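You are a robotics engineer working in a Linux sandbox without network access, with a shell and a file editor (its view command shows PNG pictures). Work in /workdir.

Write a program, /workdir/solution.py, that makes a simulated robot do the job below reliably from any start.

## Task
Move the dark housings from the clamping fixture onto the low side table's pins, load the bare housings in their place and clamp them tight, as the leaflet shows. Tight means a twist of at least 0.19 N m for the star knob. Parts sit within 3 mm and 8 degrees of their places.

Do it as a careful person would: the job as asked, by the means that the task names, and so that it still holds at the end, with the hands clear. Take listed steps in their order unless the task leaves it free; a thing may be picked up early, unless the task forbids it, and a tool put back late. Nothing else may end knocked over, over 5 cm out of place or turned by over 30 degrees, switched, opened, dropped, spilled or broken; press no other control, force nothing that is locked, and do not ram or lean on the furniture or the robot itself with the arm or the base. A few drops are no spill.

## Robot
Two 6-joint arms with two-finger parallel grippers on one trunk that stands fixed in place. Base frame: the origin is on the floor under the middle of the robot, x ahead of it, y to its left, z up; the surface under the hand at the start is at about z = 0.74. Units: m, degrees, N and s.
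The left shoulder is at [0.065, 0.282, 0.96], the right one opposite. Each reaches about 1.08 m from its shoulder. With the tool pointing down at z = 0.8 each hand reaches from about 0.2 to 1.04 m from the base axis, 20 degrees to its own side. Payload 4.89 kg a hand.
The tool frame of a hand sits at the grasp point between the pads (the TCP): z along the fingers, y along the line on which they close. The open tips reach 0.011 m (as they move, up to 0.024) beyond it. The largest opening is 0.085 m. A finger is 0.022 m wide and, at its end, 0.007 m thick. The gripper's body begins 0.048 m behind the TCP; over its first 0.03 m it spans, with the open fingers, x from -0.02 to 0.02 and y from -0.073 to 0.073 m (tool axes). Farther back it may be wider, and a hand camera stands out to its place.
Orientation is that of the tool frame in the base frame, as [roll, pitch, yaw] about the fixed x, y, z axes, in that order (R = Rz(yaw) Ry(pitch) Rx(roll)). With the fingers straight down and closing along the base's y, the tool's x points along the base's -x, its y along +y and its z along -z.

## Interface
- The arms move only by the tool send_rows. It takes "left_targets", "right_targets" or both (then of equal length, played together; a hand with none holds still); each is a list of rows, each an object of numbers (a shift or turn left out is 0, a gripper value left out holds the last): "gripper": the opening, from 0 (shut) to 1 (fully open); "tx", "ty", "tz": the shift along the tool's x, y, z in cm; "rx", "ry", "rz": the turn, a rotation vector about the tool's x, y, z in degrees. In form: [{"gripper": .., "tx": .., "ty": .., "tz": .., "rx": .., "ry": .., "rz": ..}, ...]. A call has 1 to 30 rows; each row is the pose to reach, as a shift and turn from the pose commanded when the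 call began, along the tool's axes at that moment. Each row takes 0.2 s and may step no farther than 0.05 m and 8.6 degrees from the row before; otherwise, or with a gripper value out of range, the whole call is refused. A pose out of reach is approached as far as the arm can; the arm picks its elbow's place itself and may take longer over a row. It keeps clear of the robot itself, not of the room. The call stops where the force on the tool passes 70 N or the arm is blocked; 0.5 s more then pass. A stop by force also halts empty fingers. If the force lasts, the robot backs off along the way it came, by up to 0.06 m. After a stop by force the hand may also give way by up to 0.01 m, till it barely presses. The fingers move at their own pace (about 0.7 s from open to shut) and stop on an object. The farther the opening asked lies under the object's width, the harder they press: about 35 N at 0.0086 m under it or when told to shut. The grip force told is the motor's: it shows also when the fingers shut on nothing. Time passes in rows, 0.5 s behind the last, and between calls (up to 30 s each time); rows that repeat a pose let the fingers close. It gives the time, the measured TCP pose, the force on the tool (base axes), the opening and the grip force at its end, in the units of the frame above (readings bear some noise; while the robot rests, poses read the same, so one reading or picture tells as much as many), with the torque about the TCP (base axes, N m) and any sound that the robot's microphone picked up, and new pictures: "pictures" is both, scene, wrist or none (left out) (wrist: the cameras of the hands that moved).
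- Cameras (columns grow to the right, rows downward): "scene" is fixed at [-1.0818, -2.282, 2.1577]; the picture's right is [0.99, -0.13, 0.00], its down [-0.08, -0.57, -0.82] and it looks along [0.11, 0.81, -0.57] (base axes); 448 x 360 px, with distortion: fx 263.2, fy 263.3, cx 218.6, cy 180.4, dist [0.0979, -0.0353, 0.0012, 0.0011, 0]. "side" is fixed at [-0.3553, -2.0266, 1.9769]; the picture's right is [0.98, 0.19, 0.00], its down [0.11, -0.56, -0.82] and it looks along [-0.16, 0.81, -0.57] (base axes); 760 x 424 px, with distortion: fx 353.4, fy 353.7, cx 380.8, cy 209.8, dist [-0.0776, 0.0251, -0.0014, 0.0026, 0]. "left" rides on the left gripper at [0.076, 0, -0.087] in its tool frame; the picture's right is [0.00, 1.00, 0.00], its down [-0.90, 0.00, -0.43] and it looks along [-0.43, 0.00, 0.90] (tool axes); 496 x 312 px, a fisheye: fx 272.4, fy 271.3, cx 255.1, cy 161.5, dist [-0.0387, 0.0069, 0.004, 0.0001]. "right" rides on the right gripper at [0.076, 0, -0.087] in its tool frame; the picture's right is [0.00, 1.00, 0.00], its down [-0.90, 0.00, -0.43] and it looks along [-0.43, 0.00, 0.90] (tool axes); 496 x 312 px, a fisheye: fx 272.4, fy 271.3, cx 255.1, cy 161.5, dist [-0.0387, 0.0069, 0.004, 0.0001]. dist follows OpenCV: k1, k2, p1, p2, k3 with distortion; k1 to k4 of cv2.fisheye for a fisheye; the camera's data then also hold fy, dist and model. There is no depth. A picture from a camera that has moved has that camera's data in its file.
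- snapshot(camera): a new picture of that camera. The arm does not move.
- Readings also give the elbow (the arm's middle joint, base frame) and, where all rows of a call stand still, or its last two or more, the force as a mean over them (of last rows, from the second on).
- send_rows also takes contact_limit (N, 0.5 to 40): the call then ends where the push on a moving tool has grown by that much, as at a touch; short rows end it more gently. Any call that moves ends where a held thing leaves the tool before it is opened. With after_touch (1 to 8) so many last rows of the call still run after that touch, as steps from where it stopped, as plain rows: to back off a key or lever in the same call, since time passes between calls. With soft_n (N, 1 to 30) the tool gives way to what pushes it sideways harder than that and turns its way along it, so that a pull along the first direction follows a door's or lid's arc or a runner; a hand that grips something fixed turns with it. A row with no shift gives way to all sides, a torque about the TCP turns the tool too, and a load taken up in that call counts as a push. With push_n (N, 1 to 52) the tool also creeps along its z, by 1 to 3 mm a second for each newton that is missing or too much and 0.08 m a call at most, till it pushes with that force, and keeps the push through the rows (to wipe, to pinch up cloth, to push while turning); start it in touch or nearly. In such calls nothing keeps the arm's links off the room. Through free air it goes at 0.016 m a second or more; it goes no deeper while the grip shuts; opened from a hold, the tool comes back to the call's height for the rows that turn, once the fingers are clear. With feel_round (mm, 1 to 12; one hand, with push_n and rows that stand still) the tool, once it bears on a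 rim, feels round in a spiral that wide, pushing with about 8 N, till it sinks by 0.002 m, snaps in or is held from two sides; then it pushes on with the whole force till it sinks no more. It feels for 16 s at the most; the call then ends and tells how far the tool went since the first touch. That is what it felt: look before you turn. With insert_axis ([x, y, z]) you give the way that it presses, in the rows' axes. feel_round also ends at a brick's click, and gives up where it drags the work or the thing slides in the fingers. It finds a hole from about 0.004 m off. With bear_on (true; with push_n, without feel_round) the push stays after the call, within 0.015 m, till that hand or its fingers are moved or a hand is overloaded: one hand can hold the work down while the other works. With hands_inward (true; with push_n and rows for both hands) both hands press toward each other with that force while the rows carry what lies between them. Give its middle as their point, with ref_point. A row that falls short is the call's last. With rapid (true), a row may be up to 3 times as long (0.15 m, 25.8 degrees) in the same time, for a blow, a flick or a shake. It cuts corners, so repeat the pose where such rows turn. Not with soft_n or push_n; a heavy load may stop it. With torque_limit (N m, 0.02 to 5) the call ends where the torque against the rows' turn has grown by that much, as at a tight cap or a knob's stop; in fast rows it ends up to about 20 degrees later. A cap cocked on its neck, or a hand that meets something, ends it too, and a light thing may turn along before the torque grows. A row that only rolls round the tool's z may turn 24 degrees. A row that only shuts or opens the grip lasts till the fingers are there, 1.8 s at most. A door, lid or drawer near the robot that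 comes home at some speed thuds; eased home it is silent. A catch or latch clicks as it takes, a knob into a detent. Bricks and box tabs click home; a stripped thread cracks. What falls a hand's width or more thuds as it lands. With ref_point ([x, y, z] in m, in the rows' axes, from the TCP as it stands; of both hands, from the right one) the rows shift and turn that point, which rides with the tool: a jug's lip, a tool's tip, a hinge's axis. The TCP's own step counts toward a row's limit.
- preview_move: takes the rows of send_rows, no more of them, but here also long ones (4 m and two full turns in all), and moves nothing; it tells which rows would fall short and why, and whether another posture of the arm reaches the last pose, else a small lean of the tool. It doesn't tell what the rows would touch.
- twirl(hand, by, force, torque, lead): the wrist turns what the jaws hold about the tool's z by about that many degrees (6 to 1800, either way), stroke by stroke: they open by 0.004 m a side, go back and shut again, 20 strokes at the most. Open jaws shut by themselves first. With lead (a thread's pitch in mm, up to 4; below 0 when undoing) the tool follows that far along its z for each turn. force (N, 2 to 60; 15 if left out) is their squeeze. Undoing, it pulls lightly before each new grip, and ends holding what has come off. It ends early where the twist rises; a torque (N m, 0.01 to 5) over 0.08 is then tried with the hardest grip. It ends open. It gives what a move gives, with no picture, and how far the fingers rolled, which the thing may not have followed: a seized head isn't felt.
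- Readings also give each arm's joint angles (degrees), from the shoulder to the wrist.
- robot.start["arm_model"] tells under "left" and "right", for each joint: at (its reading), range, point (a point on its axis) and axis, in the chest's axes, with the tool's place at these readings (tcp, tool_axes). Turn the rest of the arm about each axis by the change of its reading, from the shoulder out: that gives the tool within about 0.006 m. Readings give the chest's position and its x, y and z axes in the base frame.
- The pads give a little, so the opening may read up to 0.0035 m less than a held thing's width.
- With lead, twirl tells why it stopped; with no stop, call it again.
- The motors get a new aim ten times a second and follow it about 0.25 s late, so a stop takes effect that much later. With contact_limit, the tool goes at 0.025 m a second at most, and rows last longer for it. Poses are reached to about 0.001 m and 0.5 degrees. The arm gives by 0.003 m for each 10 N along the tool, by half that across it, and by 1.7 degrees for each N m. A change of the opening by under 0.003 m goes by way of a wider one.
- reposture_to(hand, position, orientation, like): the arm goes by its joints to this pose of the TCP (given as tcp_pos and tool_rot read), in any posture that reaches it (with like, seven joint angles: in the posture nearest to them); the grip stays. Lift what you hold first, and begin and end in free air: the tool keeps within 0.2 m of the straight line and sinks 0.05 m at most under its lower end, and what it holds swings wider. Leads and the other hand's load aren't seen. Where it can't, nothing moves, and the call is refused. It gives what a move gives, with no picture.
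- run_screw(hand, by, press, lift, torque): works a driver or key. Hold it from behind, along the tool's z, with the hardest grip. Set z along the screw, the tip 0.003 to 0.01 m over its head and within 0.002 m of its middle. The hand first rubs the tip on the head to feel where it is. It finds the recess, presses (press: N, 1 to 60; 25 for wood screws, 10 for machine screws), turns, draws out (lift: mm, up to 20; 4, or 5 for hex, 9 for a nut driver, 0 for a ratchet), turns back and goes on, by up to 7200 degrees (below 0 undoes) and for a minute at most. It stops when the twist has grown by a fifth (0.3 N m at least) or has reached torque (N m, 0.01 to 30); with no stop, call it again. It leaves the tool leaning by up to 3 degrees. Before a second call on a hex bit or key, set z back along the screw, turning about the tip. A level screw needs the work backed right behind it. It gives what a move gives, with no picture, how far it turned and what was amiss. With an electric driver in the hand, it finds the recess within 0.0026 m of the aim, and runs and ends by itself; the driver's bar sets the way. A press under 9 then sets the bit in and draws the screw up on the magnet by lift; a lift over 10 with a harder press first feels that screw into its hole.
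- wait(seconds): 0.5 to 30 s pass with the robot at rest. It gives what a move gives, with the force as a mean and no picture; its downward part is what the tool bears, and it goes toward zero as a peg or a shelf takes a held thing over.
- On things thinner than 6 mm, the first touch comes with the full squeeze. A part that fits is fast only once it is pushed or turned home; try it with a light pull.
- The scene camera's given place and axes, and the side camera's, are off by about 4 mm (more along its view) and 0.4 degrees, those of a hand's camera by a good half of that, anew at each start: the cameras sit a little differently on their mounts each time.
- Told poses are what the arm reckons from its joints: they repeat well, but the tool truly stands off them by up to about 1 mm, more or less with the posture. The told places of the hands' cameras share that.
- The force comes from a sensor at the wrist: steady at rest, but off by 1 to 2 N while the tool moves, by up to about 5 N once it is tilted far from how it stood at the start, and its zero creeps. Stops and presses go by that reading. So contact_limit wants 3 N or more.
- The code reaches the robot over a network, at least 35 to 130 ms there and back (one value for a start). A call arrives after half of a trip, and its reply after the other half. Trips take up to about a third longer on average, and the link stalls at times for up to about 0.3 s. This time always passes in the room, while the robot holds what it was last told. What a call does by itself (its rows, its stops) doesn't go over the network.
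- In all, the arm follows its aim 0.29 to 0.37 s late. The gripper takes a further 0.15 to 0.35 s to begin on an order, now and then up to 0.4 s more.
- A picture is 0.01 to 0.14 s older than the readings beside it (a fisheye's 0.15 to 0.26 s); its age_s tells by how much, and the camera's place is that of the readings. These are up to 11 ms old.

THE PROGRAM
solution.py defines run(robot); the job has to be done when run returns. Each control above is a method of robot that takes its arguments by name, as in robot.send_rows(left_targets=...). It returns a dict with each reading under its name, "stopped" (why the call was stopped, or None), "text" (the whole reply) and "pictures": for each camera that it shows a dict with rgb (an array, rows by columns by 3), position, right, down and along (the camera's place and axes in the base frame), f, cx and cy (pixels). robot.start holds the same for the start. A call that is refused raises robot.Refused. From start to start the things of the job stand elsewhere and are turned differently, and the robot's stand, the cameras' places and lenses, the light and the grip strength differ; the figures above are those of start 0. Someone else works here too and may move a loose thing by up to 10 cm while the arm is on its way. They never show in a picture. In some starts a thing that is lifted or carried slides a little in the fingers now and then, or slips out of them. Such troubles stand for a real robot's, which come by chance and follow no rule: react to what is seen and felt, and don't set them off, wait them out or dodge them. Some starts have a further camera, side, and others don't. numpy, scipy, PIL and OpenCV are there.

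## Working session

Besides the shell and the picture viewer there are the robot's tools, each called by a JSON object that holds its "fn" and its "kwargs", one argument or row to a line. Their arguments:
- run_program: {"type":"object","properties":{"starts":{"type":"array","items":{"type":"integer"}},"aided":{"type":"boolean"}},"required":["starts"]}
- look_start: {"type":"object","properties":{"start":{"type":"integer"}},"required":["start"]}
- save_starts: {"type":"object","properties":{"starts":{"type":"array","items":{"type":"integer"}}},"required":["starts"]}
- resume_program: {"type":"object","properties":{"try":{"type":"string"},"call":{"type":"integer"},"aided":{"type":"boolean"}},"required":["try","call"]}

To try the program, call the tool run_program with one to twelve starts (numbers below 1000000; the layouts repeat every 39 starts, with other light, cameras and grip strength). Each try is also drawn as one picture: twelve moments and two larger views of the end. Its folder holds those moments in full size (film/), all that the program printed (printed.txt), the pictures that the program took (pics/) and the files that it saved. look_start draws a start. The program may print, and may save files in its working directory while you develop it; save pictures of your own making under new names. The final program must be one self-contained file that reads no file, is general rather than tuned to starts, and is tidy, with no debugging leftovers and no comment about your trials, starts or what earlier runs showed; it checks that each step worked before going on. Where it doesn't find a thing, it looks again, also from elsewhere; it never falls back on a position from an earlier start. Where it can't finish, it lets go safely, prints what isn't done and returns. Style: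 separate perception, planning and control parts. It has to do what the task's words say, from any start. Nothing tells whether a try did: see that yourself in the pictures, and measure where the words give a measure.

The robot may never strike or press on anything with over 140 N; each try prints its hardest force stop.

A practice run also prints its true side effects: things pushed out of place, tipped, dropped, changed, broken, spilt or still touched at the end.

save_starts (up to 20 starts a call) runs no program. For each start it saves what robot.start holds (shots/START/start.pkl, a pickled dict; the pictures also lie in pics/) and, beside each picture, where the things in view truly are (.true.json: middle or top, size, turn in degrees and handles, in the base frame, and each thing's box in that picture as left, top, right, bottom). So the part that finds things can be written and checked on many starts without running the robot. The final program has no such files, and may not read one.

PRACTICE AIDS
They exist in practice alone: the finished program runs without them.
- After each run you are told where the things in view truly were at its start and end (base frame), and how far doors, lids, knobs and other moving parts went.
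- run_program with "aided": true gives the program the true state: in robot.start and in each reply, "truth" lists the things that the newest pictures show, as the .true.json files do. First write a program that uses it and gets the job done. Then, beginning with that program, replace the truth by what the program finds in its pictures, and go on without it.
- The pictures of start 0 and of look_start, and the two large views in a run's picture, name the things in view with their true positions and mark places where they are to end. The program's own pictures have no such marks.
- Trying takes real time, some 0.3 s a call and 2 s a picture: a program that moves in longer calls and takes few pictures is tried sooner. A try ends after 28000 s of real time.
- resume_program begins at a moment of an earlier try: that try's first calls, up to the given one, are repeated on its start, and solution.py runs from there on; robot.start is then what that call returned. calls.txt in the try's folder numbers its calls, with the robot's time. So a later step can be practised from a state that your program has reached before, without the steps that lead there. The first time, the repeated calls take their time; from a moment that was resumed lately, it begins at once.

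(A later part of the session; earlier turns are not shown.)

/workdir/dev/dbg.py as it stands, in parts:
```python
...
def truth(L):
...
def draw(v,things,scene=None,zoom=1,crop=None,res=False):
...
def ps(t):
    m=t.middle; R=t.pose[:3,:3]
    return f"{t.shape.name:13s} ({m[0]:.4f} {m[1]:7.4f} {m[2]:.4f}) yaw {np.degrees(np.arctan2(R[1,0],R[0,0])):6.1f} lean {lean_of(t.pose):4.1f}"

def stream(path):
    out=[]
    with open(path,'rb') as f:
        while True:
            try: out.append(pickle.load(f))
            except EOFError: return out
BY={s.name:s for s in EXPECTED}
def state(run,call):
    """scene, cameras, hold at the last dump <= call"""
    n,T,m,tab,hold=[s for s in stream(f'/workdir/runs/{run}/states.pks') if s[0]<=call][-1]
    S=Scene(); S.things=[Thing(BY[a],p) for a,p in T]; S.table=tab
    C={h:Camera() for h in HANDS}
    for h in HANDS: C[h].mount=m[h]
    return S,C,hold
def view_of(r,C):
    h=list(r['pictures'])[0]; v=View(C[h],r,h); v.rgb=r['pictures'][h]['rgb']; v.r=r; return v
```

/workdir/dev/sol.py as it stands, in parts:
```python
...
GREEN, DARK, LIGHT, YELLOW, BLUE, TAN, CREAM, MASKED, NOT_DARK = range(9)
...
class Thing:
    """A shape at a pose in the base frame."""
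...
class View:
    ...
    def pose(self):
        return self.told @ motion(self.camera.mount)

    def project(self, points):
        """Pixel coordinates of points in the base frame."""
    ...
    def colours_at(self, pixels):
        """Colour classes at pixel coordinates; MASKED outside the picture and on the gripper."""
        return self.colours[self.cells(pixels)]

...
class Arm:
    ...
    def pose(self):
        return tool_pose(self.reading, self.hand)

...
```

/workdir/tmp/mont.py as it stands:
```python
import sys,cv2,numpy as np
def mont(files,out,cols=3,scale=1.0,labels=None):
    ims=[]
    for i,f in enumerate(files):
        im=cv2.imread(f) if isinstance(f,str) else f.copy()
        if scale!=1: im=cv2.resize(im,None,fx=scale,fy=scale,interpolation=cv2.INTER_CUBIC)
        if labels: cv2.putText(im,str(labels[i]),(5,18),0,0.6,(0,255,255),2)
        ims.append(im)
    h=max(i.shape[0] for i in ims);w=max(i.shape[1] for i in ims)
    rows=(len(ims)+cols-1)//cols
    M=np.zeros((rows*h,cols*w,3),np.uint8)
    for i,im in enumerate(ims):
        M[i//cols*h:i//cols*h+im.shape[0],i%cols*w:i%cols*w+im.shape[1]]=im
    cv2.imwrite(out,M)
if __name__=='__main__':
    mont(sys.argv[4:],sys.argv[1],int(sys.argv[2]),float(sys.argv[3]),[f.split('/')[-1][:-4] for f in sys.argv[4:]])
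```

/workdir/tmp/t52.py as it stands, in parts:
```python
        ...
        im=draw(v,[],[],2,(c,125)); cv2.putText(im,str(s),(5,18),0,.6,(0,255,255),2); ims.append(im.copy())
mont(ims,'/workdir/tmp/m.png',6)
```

```bash
cd /workdir; cat src/52_worker.py src/60_job.py
```

```text
# ---------------------------------------------------------------------------------------------
# Control: looking, picking, placing and tightening
# ---------------------------------------------------------------------------------------------

# Where the cameras first look at the table from: x, y, turn about the upright, lean.
SURVEY = {"right": [(0.50, -0.62, 0, 10), (0.72, -0.62, -90, 10), (0.58, -0.28, -90, 10), (0.44, -0.30, 0, 15),
                    (0.55, -0.05, 0, 10), (0.76, -0.15, 90, 0), (0.78, -0.45, 90, 15)],
          "left": [(0.55, 0.22, 0, 10), (0.76, 0.05, 0, 0), (0.78, 0.15, -90, 10)]}
SURVEY_Z = 1.08
SEARCH = list(itertools.product((0.5, 0.8), (-0.65, -0.25, 0.15)))
CLOSE = shift(z=-55 * MM)       # from a grip to the last look before it


class Worker:
    """Carries out the steps of the job with both arms, and checks each by sight and touch."""

    def __init__(self, robot):
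        self.scene = Scene()
        self.planner = Planner(self.scene, robot.start)
        self.arms = {hand: Arm(robot, hand) for hand in HANDS}
        self.first_views = [View(self.arms[hand].camera, robot.start, hand) for hand in HANDS]
        self.hold = None        # on the thing that is being carried
        self.meant = None       # its grip as it was planned
        self.focus = None       # the place on the table where the work goes on
        self.misses = 0         # surveys that left something missing

    def travel(self, hand, goal):
        """Take a hand over everything to a pose, once the other one is out of the way."""
        for other in HANDS:
            if other != hand:
                self.park(other)
        self._move(hand, goal)

    def park(self, hand):
        if apart(self.arms[hand].pose, PARKED[hand])[0] > 10 * MM:
            self._move(hand, PARKED[hand])

    def survey(self):
        """Look at the whole table, and then closer at each part of it while something is missing."""
        views = list(self.first_views)
        for hand, stations in SURVEY.items():
            views += self._views(hand, [shift(x, y, SURVEY_Z) @ turn("z", yaw) @ turn("y", lean) @ DOWN
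                                        for x, y, yaw, lean in stations])
        self.scene.survey(views, calibrate=bool(self.first_views))
        self.first_views = []
        for place in SEARCH:
            if self.scene.missing():
                self.look_around(place)
        self.misses += bool(self.scene.missing())

    def look_around(self, place):
        views = self._views(*self.planner.viewpoints(place, self.misses))
        if views:
            self.scene.survey(views)

    def pick(self, hold):
        """Grip a thing and lift it clear."""
        arm = self.arms[hold.hand]
        with self._backing_out(hold):
            self._reach(hold)
            way = self.planner.way_out(hold, self.planner.ways_out(hold.thing))
            if way is None:
                raise Trouble(f"the {hold.thing.shape.name} has no way out")
            self._grip(hold)
            if arm.follow(way[1:], pace=5 * MM, guard=15):
                arm.follow(way[2::-1], pace=5 * MM, guard=8)
                raise Trouble(f"the {hold.thing.shape.name} is caught")
        self.scene.things.remove(hold.thing)
        self.hold, self.meant = hold, hold.grip

    def place(self, seats):
        """Set the carried thing onto one of some seats or, failing that, onto a free spot."""
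        hold, arm = self.hold, self.arms[self.hold.hand]
        self._measure_grip(arm.look())
        drop = (self._choose(seats if hold.grip.steady else []) or self._choose(self.planner.spots(hold.thing))
                or self._choose(self.planner.spots(hold.thing, over=4 * MM)))
        if drop is None:
            raise Trouble(f"there is no place for the {hold.thing.shape.name}")
        self.focus = drop.pose[:2, 3]
        self.travel(hold.hand, shift(z=LIFT[hold.thing.shape]) @ drop.pose @ hold.grip.pose)
        if drop.station:
            self._seat(drop)
        else:
            self._set_down(drop)
        hold.thing.seated = False
        self._let_go()
        self._confirm(hold.thing, [arm.look()], 8 * MM)
        hold.thing.seated = bool(drop.station)

    def tighten(self, hold):
        """Screw the knob down and prove its twist."""
        arm, knob = self.arms[hold.hand], hold.thing
        with self._backing_out(hold):
            self._reach(hold)
            for _ in range(3):
                travel, stopped = arm.screw(900, TWIST)
                knob.pose = shift(z=-travel) @ frame(knob.pose[:3, 3], (arm.pose @ inverse(hold.grip.pose))[:3, :3])
                if stopped:
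                    break
            self._grip(hold)
            if not arm.twist(15, TWIST):
                raise Trouble("the star knob still gives way")
        self._back_out(hold)

    def recover(self):
        """After a trouble, free the hands and see anew how things stand."""
        if self.hold:
            self.arms[self.hold.hand].wait(0.5)
            if self._still_held():
                self.place([])
        self.arms["right"].wait(2.5)
        if self.focus is not None:
            self.look_around(self.focus)
        if self.scene.missing():
            self.survey()

    def withdraw(self):
        """Put down what is still carried, right where it is if need be, and take the hands away."""
        if self.hold:
            with suppress(Trouble):
                self.place([])
        if self.hold:
            arm = self.arms[self.hold.hand]
            with suppress(Trouble):
                arm.follow([shift(z=TABLE_Z - 5 * MM - lowest(arm.pose, self.hold.points)) @ arm.pose], 5 * MM, 5)
            self._let_go()
        for hand in HANDS:
            with suppress(Trouble):
                self.park(hand)

    def _move(self, hand, goal):
        arm = self.arms[hand]
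        carrying = self.hold and self.hold.hand == hand
        points = self.hold.points if carrying else gripper_points(round(arm.opening, 3))
        legs = self.planner.route(hand, arm.pose, goal, points, carrying)
        if legs is None:
            self.planner.failures.append(goal)
            arm.follow([shift(z=30 * MM) @ arm.pose], guard=8)
            raise Trouble(f"the {hand} hand has no free way")
        for leg in legs:
            if np.max(apart(arm.pose, leg) / np.array([[2 * MM], [1.0]])) > 1:
                arm.follow(leg[1:])

    def _views(self, hand, tools):
        """Pictures from those of some tool poses that the hand gets to."""
        views = []
        for tool in tools:
            with suppress(Trouble):
                self.travel(hand, tool)
                self.arms[hand].set_opening(FULL_OPENING)
                views.append(self.arms[hand].look())
        return views

    def _reach(self, hold):
        """Bring the open fingers around a thing, looking twice on the way that it stays put."""
        arm, thing = self.arms[hold.hand], hold.thing
        self.focus = thing.middle[:2]
        arm.set_opening(hold.grip.width + hold.grip.spare)
        self.travel(hold.hand, hold.tool @ APPROACH[-1])
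        views = [arm.look()]
        self._confirm(thing, views, 8 * MM)
        if arm.follow([hold.tool @ CLOSE], 5 * MM, guard=6):
            raise Trouble(f"something is in the way of the {thing.shape.name}")
        views.append(arm.look())
        self._confirm(thing, views, 3 * MM)
        if self.planner.cramp(hold, hold.tool, hold.grip.spare, least_slack=0.3) == np.inf:
            raise Trouble(f"there is no room to grip the {thing.shape.name}")
        arm.follow([hold.tool @ CLOSE])
        if arm.follow([hold.tool], 5 * MM, guard=6) and apart(arm.pose, hold.tool)[0] > 3 * MM:
            raise Trouble(f"the fingers met something beside the {thing.shape.name}")

    def _confirm(self, thing, views, tolerance):
        """Refine a thing's pose; the newest view must show it about where it was thought to be."""
        before = replace(thing)
        self.scene.settle(thing, views, play((3, 3, 1.5), (2, 2, 4)))
        fit = self.scene.fit(thing, views[-1:])
        ground(thing)
        moved = np.linalg.norm(thing.middle - before.middle) > tolerance or apart(thing.pose, before.pose)[1] > 30
        if moved or fit < Scene.FAIR_FIT:
            raise Trouble(f"the {thing.shape.name} isn't where it was expected")

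    def _grip(self, hold):
        arm = self.arms[hold.hand]
        arm.set_opening(0.0)
        expected, hold.grip = hold.grip.width, replace(hold.grip, width=max(hold.grip.width, arm.width))
        if abs(arm.width - expected) > 6 * MM:
            raise Trouble(f"the fingers shut to {arm.width / MM:.0f} mm on the {hold.thing.shape.name}")

    @contextmanager
    def _backing_out(self, hold):
        """On a trouble within, remember where it was and take the hand back."""
        try:
            yield
        except Trouble:
            self.planner.failures.append(hold.tool)
            self._back_out(hold)
            raise

    def _back_out(self, hold):
        """Open the fingers a little and draw the hand back along them."""
        arm = self.arms[hold.hand]
        arm.set_opening(max(arm.opening, hold.grip.width + NARROW))
        if apart(arm.pose, hold.tool)[0] < 0.9 * HOVER:
            arm.follow([arm.pose @ shift(z=apart(arm.pose, hold.tool)[0] - HOVER)], 15 * MM)

    def _let_go(self):
        """Loosen the grip and slide the pads down from under any rim before the fingers open."""
        hold, self.hold = self.hold, None
        arm = self.arms[hold.hand]
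        hold.thing.pose = arm.pose @ inverse(hold.grip.pose)
        ground(hold.thing)
        self.scene.things.append(hold.thing)
        if hold.thing.shape in HOUSINGS:
            sink = np.clip(lowest(arm.pose, hold.grip.points()) - TABLE_Z - 2 * MM, 0.0, 5 * MM)
            arm.set_opening(arm.width + 1.5 * MM)
            with suppress(Trouble):
                arm.follow([shift(z=-sink) @ arm.pose], 2.5 * MM, guard=15)
        self._back_out(hold)

    def _still_held(self):
        """Whether the carried thing is still between the fingers.

        If not, it counts as missing, and fingers that have shut on a pin instead are drawn off it.
        """
        arm = self.arms[self.hold.hand]
        if arm.width > 15 * MM:
            return True
        self.focus, self.hold = arm.pose[:2, 3], None
        if arm.width > 2 * MM:
            arm.set_opening(arm.width + NARROW)
            arm.follow([arm.pose @ shift(z=-40 * MM)], 10 * MM)
        return False

    def _measure_grip(self, view):
        """See how the carried thing sits in the fingers; a grip that can't be made out isn't steady."""
        hold = self.hold
        if not self._still_held():
            raise Trouble(f"the {hold.thing.shape.name} has slipped out")
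        hold.thing.pose = view.tool @ inverse(self.meant.pose)
        if refit(hold.thing, [view], [], play((4, 0.7, 6), (0.8, 7, 5), view.tool[:3, :3])) > 0.3:
            hold.grip = replace(self.meant, pose=inverse(hold.thing.pose) @ view.tool)
        else:
            hold.grip = replace(self.meant, steady=False)

    def _choose(self, drops):
        """The best of some drops for the grip as it was measured, or else as it was planned."""
        return (self.planner.best_drop(self.hold, drops)
                or self.planner.best_drop(replace(self.hold, grip=self.meant), drops))

    def _seat(self, drop):
        """Line the carried thing up over a seat by sight, and lower it till touch tells that it is home."""
        hold, arm = self.hold, self.arms[self.hold.hand]
        seat, views = inverse(drop.station.pose) @ drop.pose, []
        lead_in = LEAD_IN[hold.thing.shape]
        above = shift(z=lead_in + 7 * MM)
        for aside in ((0, 0), (0, 0), (1, 0), (-1, 0), (0, 1), (0, -1)):
            for _ in range(4):
                views.append(arm.look())
                goal = shift(*np.multiply(aside, 1.5 * MM)) @ self._aim(drop.station, seat, views[-3:])
                distance, angle = apart(arm.pose, above @ goal)
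                if distance < 1.5 * MM and angle < 1.5:
                    break
                arm.follow([above @ goal], 5 * MM, guard=8)
            arm.follow([above @ goal])
            if self._press_home(goal, lead_in):
                return
            arm.follow([above @ goal], 10 * MM)
        self.planner.failures.append(goal)
        raise Trouble(f"the {hold.thing.shape.name} doesn't go onto its seat")

    def _aim(self, station, seat, views):
        """The tool pose that seats the carried thing, as the same camera sees it and the station."""
        hold = self.hold
        self._measure_grip(views[-1])
        refit(station, views, self.scene.things + [hold.thing], play((2.5, 2.5, 0.05), (0.02, 0.02, 0.6)))
        goal = station.pose @ seat @ hold.grip.pose
        if not hold.grip.steady or self.planner.room(hold.hand, goal[None], hold.grip.points(NARROW)) < -MM:
            raise Trouble(f"the {hold.thing.shape.name} has slid too far in the fingers")
        return goal

    def _press_home(self, goal, lead_in):
        """Go down to a seat, on from wherever its pins lead the hand; tells whether it got there."""
        arm, target = self.arms[self.hold.hand], goal
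        for guard in (8, 12, 16):
            arm.follow([shift(z=-5 * MM) @ target], 2.5 * MM, guard)
            left = arm.pose[2, 3] - goal[2, 3]
            if not 3.5 * MM < left < lead_in - 2.5 * MM:
                break
            target = shift(z=-left) @ arm.pose
        return left <= 3.5 * MM

    def _set_down(self, drop):
        """Lower the carried thing onto the table."""
        hold, arm = self.hold, self.arms[self.hold.hand]
        self._measure_grip(arm.look())
        goal = drop.pose @ hold.grip.pose
        if not arm.follow([shift(z=25 * MM) @ goal], 5 * MM, guard=6):
            arm.follow([shift(z=-10 * MM) @ goal], 2.5 * MM, guard=5)
        if arm.pose[2, 3] - goal[2, 3] > 8 * MM:
            self.planner.failures.append(goal)
            raise Trouble(f"the {hold.thing.shape.name} met something on its way down")
# ---------------------------------------------------------------------------------------------
# The job
# ---------------------------------------------------------------------------------------------

@dataclass
class Step:
    """Parts of one shape go onto the seats of a station."""
    words: str
    shape: Shape
    station: Shape
    seats: list


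STEPS = [Step("move the dark housings onto the side table's pins", DARK_HOUSING, SIDE_TABLE, SIDE_TABLE.seats),
         Step("load the bare housings onto the fixture's pins", BARE_HOUSING, FIXTURE, FIXTURE.seats),
         Step("put the spider onto the post", SPIDER, FIXTURE, [shift(z=SPIDER_SEAT)]),
         Step("put the star knob onto the stud", KNOB, FIXTURE, [shift(z=KNOB_SEAT)])]
PATIENCE = 14       # moves in a row that bring the job no further
VAIN_SEARCH = 3     # how many moves more a search counts for that doesn't find what is needed


class Job:
    """Does the first step that the scene shows as undone, again and again, till none is left."""

    def __init__(self, robot):
        self.worker = Worker(robot)
        self.scene, self.planner = self.worker.scene, self.worker.planner
        self.tight = False
        self.idle = 0

    def do(self):
        self.worker.survey()
        troubled, most_seated = False, 0
        while self.undone() and self.idle < PATIENCE:
            try:
                if troubled or self.scene.missing():
                    self.worker.recover()
                troubled = False
                self.advance()
            except Trouble as trouble:
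                print(f"Trouble: {trouble}.")
                troubled = True
            seated = sum(len(self.seated(step)) for step in STEPS)
            most_seated, self.idle = (seated, 0) if seated > most_seated else (most_seated, self.idle + 1)
        self.worker.withdraw()

    def undone(self):
        """The words for all that is left to do."""
        left = [step.words for step in STEPS if len(self.seated(step)) < len(step.seats)]
        return left + ["tighten the star knob"] * (not self.tight)

    def seated(self, step):
        """Which part sits on which of a step's seats."""
        slack = KNOB_TRAVEL if step.shape is KNOB else 0.0
        found = {}
        for station, part in itertools.product(self.scene.all(step.station), self.scene.all(step.shape)):
            for index, seat in enumerate(step.seats):
                seats = station.pose @ seat @ turns_of(step.shape)
                offset = part.pose[:3, 3] - seats[0, :3, 3]
                offset[2] -= np.clip(offset[2], -slack, 0.0)
                error = max(np.linalg.norm(offset) / (4.5 * MM), apart(part.pose, seats)[1].min() / 7)
                if error < (1.7 if part.seated else 1.0):
                    found[index] = part
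        return found

    def advance(self):
        for step in STEPS:
            seated = self.seated(step)
            if len(seated) < len(step.seats):
                self.tight = False
                self.load(step, seated)
                return
        self.clamp()

    def clamp(self):
        """Tighten the knob, which has to get far enough down to bear on the spider."""
        knob, fixture = self.scene.all(KNOB)[0], self.scene.all(FIXTURE)[0]
        hold = self.planner.best_grip(knob)
        if hold is None:
            raise Trouble("the star knob is out of reach")
        self.worker.tighten(hold)
        if knob.pose[2, 3] - fixture.pose[2, 3] > KNOB_SEAT - KNOB_TRAVEL / 2:
            raise Trouble("the star knob binds before it bears on the spider")
        self.tight = True

    def load(self, step, seated):
        """Bring one more part to its seat, or else make room for that."""
        loose = [part for part in self.scene.all(step.shape) if part not in seated.values()]
        seats = [Drop(pose, station=station) for station in self.scene.all(step.station)
                 for index, seat in enumerate(step.seats) if index not in seated
                 for pose in station.pose @ seat @ turns_of(step.shape)]
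        if not loose or not seats:
            self.idle += VAIN_SEARCH
            raise Trouble(f"no {step.station.name if loose else step.shape.name} is in sight")
        hold = self.planner.best_hold(loose, seats)
        if hold is None:
            self.make_room(loose, seats)
            return
        self.move(hold, seats)
        if len(self.seated(step)) == len(step.seats) > 1:
            self.worker.look_around(self.scene.all(step.station)[0].middle[:2])

    def move(self, hold, seats=()):
        self.worker.pick(hold)
        self.worker.place(list(seats))

    def make_room(self, loose, seats):
        """Set aside the nearest unseated part that may be in the way of some parts or seats."""
        done = [part for step in STEPS for part in self.seated(step).values()]
        places = [part.middle for part in loose] + [seat.pose[:3, 3] for seat in seats]
        hold = self.planner.first_hold([part for part in self.scene.parts_near(places, 0.2)
                                        if part not in done + loose])
        if hold:
            self.move(hold)
        else:
            self.dig_out(loose[0])

    def dig_out(self, part):
        """Set aside the seated parts that shut one in, and then that one; if none does, it is sought anew."""
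        around = [other for other in self.scene.parts_near([part.middle], 0.13) if other is not part]
        with self.scene.without(around):
            hopeful = self.planner.first_hold([part])
        while hopeful and (hold := self.planner.first_hold([part, *around])):
            self.move(hold)
            if hold.thing is part:
                return
            around.remove(hold.thing)
        self.worker.focus = part.middle[:2]
        self.scene.things.remove(part)
        raise Trouble(f"no grip on the {part.shape.name} is free")


def run(robot):
    job = Job(robot)
    job.do()
    if job.undone():
        print("Not done: " + "; ".join(job.undone()) + ".")
    else:
        print(f"Done: all parts are seated, and the star knob has borne a twist of {TWIST} N m.")
```

```bash
cd /workdir; (time python3 tmp/t9.py 1015 1016 1017 1021 1022 1029 1030 1033 > tmp/o9a.txt 2>&1) 2>tmp/o9at.txt & (time python3 tmp/t9.py 1035 1037 1044 1048 22 24 4 5 > tmp/o9b.txt 2>&1) 2> tmp/o9bt.txt; wait; cat tmp/o9a.txt tmp/o9b.txt | cut -c1-190; cat tmp/o9at.txt
```

```text
1015 10 moves 32s
1016 10 moves 30s
    dark housing  (0.6346 -0.3352 0.7944) yaw  -29.9 lean 11.5 right yaw-30 tilt15 z85 sp22 lean8->15 cost 9.5 seat aside 0  7.3s
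1017 11 moves 23s
    bare housing  (0.9491  0.0198 0.7820) yaw  104.5 lean  0.0 right yaw135 tilt30 z60 sp22 lean30->30 cost 10.2 seat aside 0  2.7s
    spider        (0.8561  0.1795 0.7500) yaw    5.7 lean  0.0 left yaw-90 tilt0 z24 sp22 lean0->0 cost 7.7 RELAY  (0.6800  0.0600 0.7500) yaw  -30.0 lean  0.0 aside 0  0.6s
1021 10 moves 32s
1022 11 moves 22s
    dark housing  (0.4660 -0.0974 0.7662) yaw  107.7 lean 90.9 left yaw60 tilt45 z59 sp11 lean46->45 cost 20.8 RELAY  (0.4100 -0.1800 0.7820) yaw  150.0 lean  0.0 aside 0  2.5s
1029 13 moves 24s
    dark housing  (0.8177 -0.3455 0.7673) yaw   88.0 lean 92.8 right yaw-60 tilt75 z55 sp22 lean19->19 cost 26.5 RELAY  (0.4700 -0.4200 0.7673) yaw  148.0 lean 92.8 aside 12  2.4s
    dark housing  (0.4700 -0.4200 0.7673) yaw  148.0 lean 92.8 right yaw-60 tilt45 z48 sp22 lean48->45 cost 17.1 RELAY  (0.4700 -0.4200 0.7820) yaw  120.0 lean  0.0 aside 0  0.7s
    bare housing  (0.9501  0.0161 0.7820) yaw  -65.0 lean  0.0 left yaw-15 tilt30 z84 sp22 lean30->30 cost 9.8 seat aside 12  2.5s
    spider        (0.8175  0.1885 0.7500) yaw    8.4 lean  0.0 left yaw-90 tilt0 z24 sp22 lean0->0 cost 7.6 RELAY  (0.6800  0.0600 0.7500) yaw    0.0 lean  0.0 aside 0  0.5s
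1030 10 moves 17s
1033 11 moves 21s
    dark housing  (0.5204 -0.3091 0.7668) yaw  -78.4 lean 91.2 right yaw120 tilt75 z44 sp22 lean16->75 cost 20.0 RELAY  (0.4700 -0.3300 0.7820) yaw  150.0 lean  0.0 aside 0  1.5s
1035 9 moves 26s
    dark housing  (0.7820 -0.3690 0.7820) yaw  -92.4 lean  0.0 right yaw-45 tilt0 z53 sp22 lean0->0 cost 5.1 seat aside 0  4.1s
    STUCK dark housing ['dark housing  (0.4745 -0.1228 0.7665) yaw   73.7 lean 91.4']
1037 14 moves 31s
    dark housing  (0.8772 -0.5065 0.7820) yaw  119.7 lean  0.0 right yaw-150 tilt0 z53 sp11 lean0->0 cost 7.0 seat aside 0  6.1s
    dark housing  (0.5700 -0.3971 0.7666) yaw   87.6 lean 90.9 right yaw-120 tilt60 z46 sp22 lean31->60 cost 18.7 RELAY  (0.5000 -0.3900 0.7820) yaw   30.0 lean  0.0 aside 0  2.9s
    dark housing  (0.8709 -0.3633 0.7672) yaw  -89.7 lean 92.6 right yaw60 tilt90 z42 sp22 lean3->3 cost 27.0 RELAY  (0.5000 -0.3600 0.7672) yaw  -59.7 lean 92.6 aside 0  2.3s
    dark housing  (0.5000 -0.3600 0.7672) yaw  -59.7 lean 92.6 right yaw60 tilt45 z48 sp22 lean48->45 cost 17.8 RELAY  (0.5000 -0.3600 0.7820) yaw    0.0 lean  0.0 aside 0  1.1s
    spider        (0.8360  0.2043 0.7500) yaw   54.4 lean  0.0 left yaw180 tilt0 z24 sp22 lean0->0 cost 7.7 RELAY  (0.6800  0.0600 0.7500) yaw   30.0 lean  0.0 aside 0  0.6s
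1044 11 moves 25s
    dark housing  (0.4755 -0.2961 0.7671) yaw  117.3 lean 90.9 right yaw-120 tilt75 z44 sp22 lean16->75 cost 22.5 RELAY  (0.4100 -0.2700 0.7820) yaw   30.0 lean  0.0 aside 0  3.1s
1048 10 moves 25s
22 13 moves 30s
    dark housing  (0.4516 -0.4759 0.7820) yaw   93.1 lean  0.0 right yaw45 tilt0 z53 sp22 lean0->0 cost 4.2 seat aside 0  5.4s
    dark housing  (0.4186 -0.3078 0.7664) yaw   89.1 lean 91.2 left yaw-120 tilt75 z44 sp22 lean16->75 cost 22.9 RELAY  (0.3800  0.1800 0.7820) yaw  150.0 lean  0.0 aside 0  4.5s
    dark housing  (0.7376 -0.3682 0.7664) yaw   92.8 lean 91.3 right yaw-60 tilt75 z44 sp22 lean16->16 cost 26.9 RELAY  (0.4400 -0.0300 0.7664) yaw  122.8 lean 91.3 aside 0  2.3s
    dark housing  (0.4400 -0.0300 0.7664) yaw  122.8 lean 91.3 right yaw-60 tilt45 z48 sp22 lean46->45 cost 17.2 RELAY  (0.4400 -0.0300 0.7820) yaw    0.0 lean  0.0 aside 0  0.8s
24 12 moves 19s
    dark housing  (0.4200 -0.3908 0.7662) yaw  -49.5 lean 90.7 right yaw105 tilt75 z44 sp22 lean18->75 cost 21.9 RELAY  (0.3800 -0.6600 0.7820) yaw  150.0 lean  0.0 aside 0  3.7s
    dark housing  (0.4211 -0.2686 0.7663) yaw  -54.9 lean 90.8 left yaw120 tilt75 z44 sp22 lean18->75 cost 21.0 RELAY  (0.4100  0.1200 0.7820) yaw  -60.0 lean  0.0 aside 12  1.9s
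4 12 moves 23s
    bare housing  (0.9952  0.0195 0.7820) yaw  -56.1 lean  0.0 left yaw15 tilt30 z53 sp22 lean30->30 cost 11.9 RELAY  (0.7100  0.0000 0.7820) yaw    0.0 lean  0.0 aside 0  0.9s
    spider        (0.8095  0.2102 0.7500) yaw   59.7 lean  0.0 left yaw-90 tilt0 z24 sp22 lean0->0 cost 7.6 RELAY  (0.6800  0.0600 0.7500) yaw   60.0 lean  0.0 aside 0  0.4s
5 12 moves 23s
    dark housing  (0.4504 -0.4162 0.7820) yaw   98.4 lean  0.0 right yaw-135 tilt0 z53 sp22 lean0->0 cost 4.0 seat aside 0  3.8s
    dark housing  (0.7236 -0.2055 0.7677) yaw  -95.0 lean 93.6 right yaw60 tilt90 z42 sp22 lean4->4 cost 27.4 RELAY  (0.3800  0.1200 0.7677) yaw  -95.0 lean 93.6 aside 0  2.3s
    dark housing  (0.3800  0.1200 0.7677) yaw  -95.0 lean 93.6 right yaw60 tilt45 z48 sp22 lean49->45 cost 17.2 RELAY  (0.3800  0.1200 0.7820) yaw   30.0 lean  0.0 aside 0  0.8s

real	3m20.528s
user	3m13.042s
sys	0m1.426s
```

```bash
cd /workdir; sed -n 1,140p src/20_shapes.py | grep -n "" | sed -n 1,5p >/dev/null; grep -n "def housing" -A48 src/20_shapes.py; grep -n "def patch" -A14 src/20_shapes.py; grep -n "def fixture" -A26 src/20_shapes.py
```

```text
104:def housing_shape(name, colour):
105-    """A diamond foot, a drop-shaped body and a cap with a bright boss; x points to the dot."""
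106-    shape = Shape(name, spacing=6)
107-    foot = rounded((-2, 0, 27.6), (39, 0, 8), (-38, 0, 9))
108-    shape.prism(foot, 0, 6, "top bottom")
109-    shape.prism(HOUSING_BODY, 6, 71, "side")
110-    shape.prism(rounded((-2, 0, 26.5), (18.5, 0, 12.5)), 71, 77, "top bottom")
111-    shape.prism(disc(-2, 0, 13), 77, 84, "top")
112-    shape.mark(disc(-2, 0, 6.7), 84)
113-    shape.mark(disc(22.9, 0, 4.5), 77.3)
114-    shape.mark(disc(-2, 0, 13), 77, within=150)
115-    for angle in np.radians((60, 120, 180, 240, 300)):
116-        shape.mark(disc(-2 + 22 * np.cos(angle), 22 * np.sin(angle), 2.2), 78.5, within=150)
117-    shape.mark(disc(39, 0, 2.9), 6)
118-    shape.mark(disc(-38, 0, 3.9), 6)
119-    shape.colour_wall(HOUSING_BODY, (15, 30, 45, 62), 14, colour, 10)
120-    shape.colour_wall(foot, (3,), 12, LIGHT, 3)
121-    shape.colour_ring(disc(-2, 0, 19), 77, 20, colour, 1.5)
122-    shape.colour(at_height(np.array([(x * 33, y * 9) for x in (1, -1) for y in (1, -1)]), 6), UP, colour, 1.5)
123-    shape.colour_ring(rounded((0, 0, 20), (30, 0, 5), (-30, 0, 5)), 0, 20, colour, 4, -UP)
124-    shape.colour_ring(disc(-2, 0, 10), 84, 8, LIGHT, 1.5)
125-    shape.colour_ring(disc(-2, 0, 2.5), 84, 4, DARK, 1)
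126-    shape.colour_ring(disc(22.9, 0, 1.5), 77, 4, YELLOW, 1.5)
127-    return shape
128-
129-
130-def spider_shape():
131-    """A hub with a square hole along x and y, and four arms on the diagonals, flush with its underside."""
132-    shape = Shape("spider", spacing=7, symmetry=4)
133-    for x in (49.5, -49.5):
134-        shape.prism(rounded((x, 49.5, 10), (-x, -49.5, 10)), 0, 10, "top bottom")
135-    shape.contours = shape.contours[np.hypot(*shape.contours[:, :2].T) > 18 * MM]
136-    shape.spacing = 4
137-    shape.prism(disc(0, 0, 18), 0, 20, "top side")
138-    arms = np.array([(x * share, 49.5 * share) for x in (49.5, -49.5) for share in (-1, -0.7, -0.4, 0.4, 0.7, 1)])
139-    for face, hub_z, arms_z in ((UP, 20, 10), (-UP, 0, 0)):
140-        shape.mark(box(-7, 7, -7, 7), hub_z, face)
141-        shape.colour(at_height(arms, arms_z), face, TAN, 4)
142-        shape.colour_ring(disc(0, 0, 13), hub_z, 10, TAN, 1, face)
143-    return shape
144-
145-
146-def knob_shape():
147-    """A six-pointed star with a point along x, on a brass collar."""
148-    shape = Shape("star knob", spacing=3, symmetry=6)
149-    angles = np.radians(np.arange(0, 360, 30))
150-    star = np.c_[np.cos(angles), np.sin(angles)] * np.tile((20.0, 16.5), 6)[:, None]
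151-    shape.prism(star, 3.5, 20)
152-    shape.prism(disc(0, 0, 9), 0, 3.5, "bottom")
173:def fixture_shape():
174-    shape = Shape("fixture", spacing=9, symmetry=2)
175-    shape.prism(box(-95, 95, -125, 125), 0, 14, "top")
176-    shape.colour_ring(box(-86, 86, -116, 116), 14, 40, LIGHT, 6)
177-    shape.colour_ring(box(-110, 110, -140, 140), 0, 45, GREEN, 5)
178-    for x, y in itertools.product((1, -1), repeat=2):
179-        add_seat(shape, 50 * x, 50 * y, 14, 26, y, LIGHT)
180-        shape.mark(disc(82 * x, 112 * y, 4), 14)
181-    shape.prism(box(-6.9, 6.9, -6.9, 6.9), 14, 122, "side")
182-    shape.prism(disc(0, 0, 3.7), 122, 144, "top")
183-    return shape
184-
185-
186-def side_table_shape():
187-    shape = Shape("side table", spacing=9)
188-    shape.prism(box(-98, 98, -126, 120), 54, 62.5, "")
189-    shape.mark(box(-95.8, 95.8, -123.8, 117.6), 62.5)
190-    shape.colour_ring(box(-80, 80, -114, 108), 62.5, 40, BLUE, 6)
191-    shape.colour_ring(box(-10, 10, -100, 100), 62.5, 50, BLUE, 2)
192-    for x, y in itertools.product((1, -1), repeat=2):
193-        add_seat(shape, 48 * x, 59 * y, 62, 69, -1, CREAM)
194-        leg = np.array([83 * x, 108 * y - 3])
195-        shape.prism(leg + box(-15, 15, -15, 15), 0, 3, "")
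196-        shape.prism(leg + box(-8, 8, -8, 8), 3, 54, "")
197-    return shape
198-
199-
```

```bash
cd /workdir; cat > tmp/t54.py <<'EOF'
import sys,pickle,time; sys.path+=['/workdir/dev','/workdir/tmp']
from dbg import *
ims=[]
for s in (7005,8002,8003):
    run=f'031_start{s}'; L=stream(f'/workdir/runs/{run}/log.pks'); ST=stream(f'/workdir/runs/{run}/states.pks')
    print(s,len(L),len(ST))
    print(open(f'/workdir/runs/{run}/printed.txt').read()[:1500])
    for n,T,m,tab,hold in ST[-1:]:
        for a,p in T: print('   ',ps(Thing(BY[a],p)))
    for x in truth([r for r in L if r['pictures']][-14:]):
        if 'bare' in x['name']: print('   T',x['name'],np.round(x['centre'],3),x['tilt'],{k:x[k] for k in x if k not in('name','centre','tilt','box','boxes')})
EOF
python3 tmp/t54.py 2>&1 | cut -c1-260
```

```text
7005 494 57
Trouble: the bare housing has slipped out.
Trouble: the bare housing is caught.
Trouble: no bare housing is in sight.
Trouble: no bare housing is in sight.
Not done: load the bare housings onto the fixture's pins; put the spider onto the post; put the star knob onto the stud; tighten the star knob.
cpu 238s

    side table    (0.5958 -0.5342 0.7820) yaw    0.0 lean  0.0
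    leaflet       (0.9139 -0.3023 0.8720) yaw    2.7 lean  0.0
    fixture       (0.5761 -0.2493 0.8120) yaw    0.1 lean  0.0
    star knob     (0.6272 -0.7289 0.7500) yaw   49.7 lean  0.0
    spider        (0.7300  0.0883 0.7500) yaw   21.4 lean  0.0
    dark housing  (0.6439 -0.4742 0.8521) yaw  -90.3 lean  0.5
    dark housing  (0.5481 -0.5921 0.8522) yaw  -90.0 lean  0.8
    dark housing  (0.6437 -0.5915 0.8509) yaw  -90.3 lean  0.4
    dark housing  (0.5480 -0.4740 0.8518) yaw  -89.9 lean  0.6
    bare housing  (0.5253 -0.3005 0.8088) yaw  -89.5 lean  0.1
    bare housing  (0.6254 -0.1972 0.8086) yaw   89.7 lean  0.5
    bare housing  (0.6254 -0.3008 0.8082) yaw  -89.5 lean  0.2
   T small bare housing [ 0.525 -0.302  0.808] 0 {'size': [0.094, 0.056, 0.084], 'yaw': -90.0, 'foot_top_z': [0.766, 0.85]}
   T small bare housing [ 0.45  -0.171  0.768] 91 {'size': [0.094, 0.056, 0.084], 'yaw': 10.0, 'foot_top_z': [0.727, 0.808]}
   T small bare housing [ 0.625 -0.198  0.808] 0 {'size': [0.094, 0.056, 0.084], 'yaw': 90.0, 'foot_top_z': [0.766, 0.85]}
   T small bare housing [ 0.625 -0.302  0.808] 0 {'size': [0.094, 0.056, 0.084], 'yaw': -89.0, 'foot_top_z': [0.766, 0.85]}
8002 977 101
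Trouble: dropped.
Trouble: dropped.
Trouble: dropped.
Trouble: the bare housing isn't where it was expected.
Trouble: no bare housing is in sight.
Trouble: no bare housing is in sight.
Trouble: no bare housing is in sight.
Not done: load the bare housings onto the fixture's pins; put the spider onto the post; put the star knob onto the stud; tighten the star knob.
cpu 721s

    side table    (0.5944 -0.3861 0.7820) yaw    0.0 lean  0.0
    leaflet       (0.9424 -0.2305 0.8720) yaw   -3.4 lean  0.0
    fixture       (0.5746 -0.1013 0.8120) yaw   -0.1 lean  0.0
    star knob     (0.7513 -0.1950 0.7500) yaw   42.8 lean  0.0
    spider        (0.6189  0.3425 0.7500) yaw   39.6 lean  0.0
    dark housing  (0.6419 -0.3255 0.8512) yaw  -90.2 lean  0.5
    dark housing  (0.5455 -0.4436 0.8512) yaw  -89.5 lean  0.7
    dark housing  (0.6427 -0.4438 0.8516) yaw  -90.3 lean  0.4
    dark housing  (0.5469 -0.3266 0.8514) yaw  -90.2 lean  0.6
    bare housing  (0.5249 -0.0494 0.8085) yaw   90.0 lean  0.2
    bare housing  (0.6236 -0.1511 0.8086) yaw  -90.2 lean  0.6
    bare housing  (0.5245 -0.1529 0.8088) yaw  -90.4 lean  0.3
   T small bare housing [ 0.525 -0.152  0.808] 0 {'size': [0.094, 0.056, 0.084], 'yaw': -90.0, 'foot_top_z': [0.766, 0.85]}
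   T small bare housing [ 0.625 -0.152  0.808] 0 {'size': [0.094, 0.056, 0.084], 'yaw': -90.0, 'foot_top_z': [0.766, 0.85]}
   T small bare housing [ 0.577 -0.233  0.799] 58 {'size': [0.094, 0.056, 0.084], 'yaw': 82.0, 'foot_top_z': [0.749, 0.848]}
   T small bare housing [ 0.525 -0.048  0.808] 0 {'size': [0.094, 0.056, 0.084], 'yaw': 90.0, 'foot_top_z': [0.766, 0.85]}
8003 691 70
Trouble: the right hand didn't get through: stopped in row 3 (right hand): the held thing left the tool; the commanded pose is now the measured one.
Trouble: dropped.
Trouble: dropped.
Trouble: no bare housing is in sight.
Trouble: no bare housing is in sight.
Trouble: no bare housing is in sight.
Not done: load the bare housings onto the fixture's pins; put the spider onto the post; put the star knob onto the stud; tighten the star knob.
cpu 439s

    side table    (0.6465 -0.4352 0.7820) yaw   -0.0 lean  0.0
    leaflet       (0.9434 -0.2085 0.8720) yaw   -1.9 lean  0.0
    fixture       (0.6259 -0.1498 0.8120) yaw   -0.1 lean  0.0
    spider        (0.5933  0.3063 0.7500) yaw   10.3 lean  0.0
    star knob     (0.7769 -0.6263 0.7500) yaw    5.8 lean  0.0
    dark housing  (0.6936 -0.3747 0.8506) yaw  -89.6 lean  0.6
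    dark housing  (0.5976 -0.4929 0.8507) yaw  -90.1 lean  0.6
    dark housing  (0.6940 -0.4928 0.8507) yaw  -89.9 lean  0.5
    dark housing  (0.5987 -0.3755 0.8515) yaw  -90.0 lean  0.7
    bare housing  (0.5759 -0.0978 0.8080) yaw   90.0 lean  0.6
    bare housing  (0.5759 -0.2020 0.8083) yaw  -89.5 lean  0.4
   T small bare housing [ 0.575 -0.098  0.808] 0 {'size': [0.094, 0.056, 0.084], 'yaw': 90.0, 'foot_top_z': [0.766, 0.85]}
   T small bare housing [ 0.575 -0.202  0.808] 0 {'size': [0.094, 0.056, 0.084], 'yaw': -90.0, 'foot_top_z': [0.766, 0.85]}
   T small bare housing [ 0.593 -0.161  0.862] 56 {'size': [0.094, 0.056, 0.084], 'yaw': 29.0, 'foot_top_z': [0.802, 0.923]}
   T small bare housing [ 0.624 -0.256  0.778] 87 {'size': [0.094, 0.056, 0.084], 'yaw': -26.0, 'foot_top_z': [0.725, 0.83]}
```

```bash
cd /workdir; cat > tmp/t55.py <<'EOF'
import sys,pickle,time; sys.path+=['/workdir/dev','/workdir/tmp']
from dbg import *
ims=[]
for s,c in ((7005,(.45,-.171,.768)),(8002,(.577,-.233,.799)),(8003,(.624,-.256,.778))):
    run=f'031_start{s}'; L=[r for r in stream(f'/workdir/runs/{run}/log.pks') if r['pictures']][-30:]
    S,C,hold=state(run,9999); V=[view_of(r,C) for r in L]; c=np.array(c)
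    ok=[v for v in V if v.colours_at(v.project(c))!=MASKED]
    ok=sorted(ok,key=lambda v:np.linalg.norm(v.project(c)-(255,120))+400*np.linalg.norm(v.pose[:3,3]-c))[:4]
    for v in ok:
        im=draw(v,[],[],2.5 if 0 else 3,(c,150)); cv2.putText(im,str(s),(5,18),0,.6,(0,255,255),2); ims.append(im.copy())
mont(ims,'/workdir/tmp/m.png',4)
EOF
python3 tmp/t55.py; grep -n "Trouble\|caught\|slipped" runs/031_start7005/dev.txt | head; sed -n '/slipped/,$p' runs/031_start7005/dev.txt | head -50 | cut -c1-200
```

```text
96:[284 663s] !! _measure_grip the bare housing has slipped out
104:[310 723s] !! pick the bare housing is caught
[284 663s] !! _measure_grip the bare housing has slipped out
[284 663s] RECOVER
[296 694s] LOOKED [ 0.53 -0.2 ] missing []
[296 694s] PICK right bare housing (0.5293 -0.1597 0.8060) yaw 26.8 lean 33.6 yaw-0.0 tilt0.0 at[-2.  0. 53.] sp22
[301 705s]   confirm bare housing (0.5298 -0.1594 0.8057) yaw 27.1 lean 34.2 fit 0.36 ERR [-1.2  4.6 -3.3] dyaw -7.9 lean 34.2/41
[303 710s]   confirm bare housing (0.5299 -0.1593 0.8057) yaw 27.2 lean 34.4 fit 0.26 ERR [-1.1  4.7 -3.3] dyaw -7.8 lean 34.4/41
[307 718s]   stop stopped in row 5 (right hand): the force on the tool changed by as muc [0.5288, -0.1564, 0.8229] F [-2.1, -0.6, 11.8] T [-0.18, 0.0, -0.06]
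[308 719s]   stop stopped in row 3 (right hand): the force on the tool changed by as muc [0.5298, -0.1562, 0.823] F [1.8, -2.0, 1.1] T [-0.11, -0.12, -0.01]
[310 723s] !! pick the bare housing is caught
[310 723s] RECOVER
[320 746s] LOOKED [ 0.53 -0.16] missing ['bare housing']
[354 847s] LOOKED [ 0.5  -0.65] missing ['bare housing']
[364 885s] LOOKED [ 0.5  -0.25] missing ['bare housing']
[375 924s] LOOKED [0.5  0.15] missing ['bare housing']
[386 966s] LOOKED [ 0.8  -0.65] missing ['bare housing']
[395 1000s] LOOKED [ 0.8  -0.25] missing ['bare housing']
[407 1040s] LOOKED [0.8  0.15] missing ['bare housing']
[407 1040s] SURVEY missing ['bare housing']
[407 1040s] !! advance no bare housing is in sight
[407 1040s] RECOVER
[415 1069s] LOOKED [ 0.53 -0.16] missing ['bare housing']
[449 1189s] LOOKED [ 0.5  -0.65] missing ['bare housing']
[460 1231s] LOOKED [ 0.5  -0.25] missing ['bare housing']
[469 1270s] LOOKED [0.5  0.15] missing ['bare housing']
[477 1302s] LOOKED [ 0.8  -0.65] missing ['bare housing']
[484 1328s] LOOKED [ 0.8  -0.25] missing ['bare housing']
[493 1360s] LOOKED [0.8  0.15] missing ['bare housing']
[493 1360s] SURVEY missing ['bare housing']
[493 1360s] !! advance no bare housing is in sight
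[494 1371s] END
```

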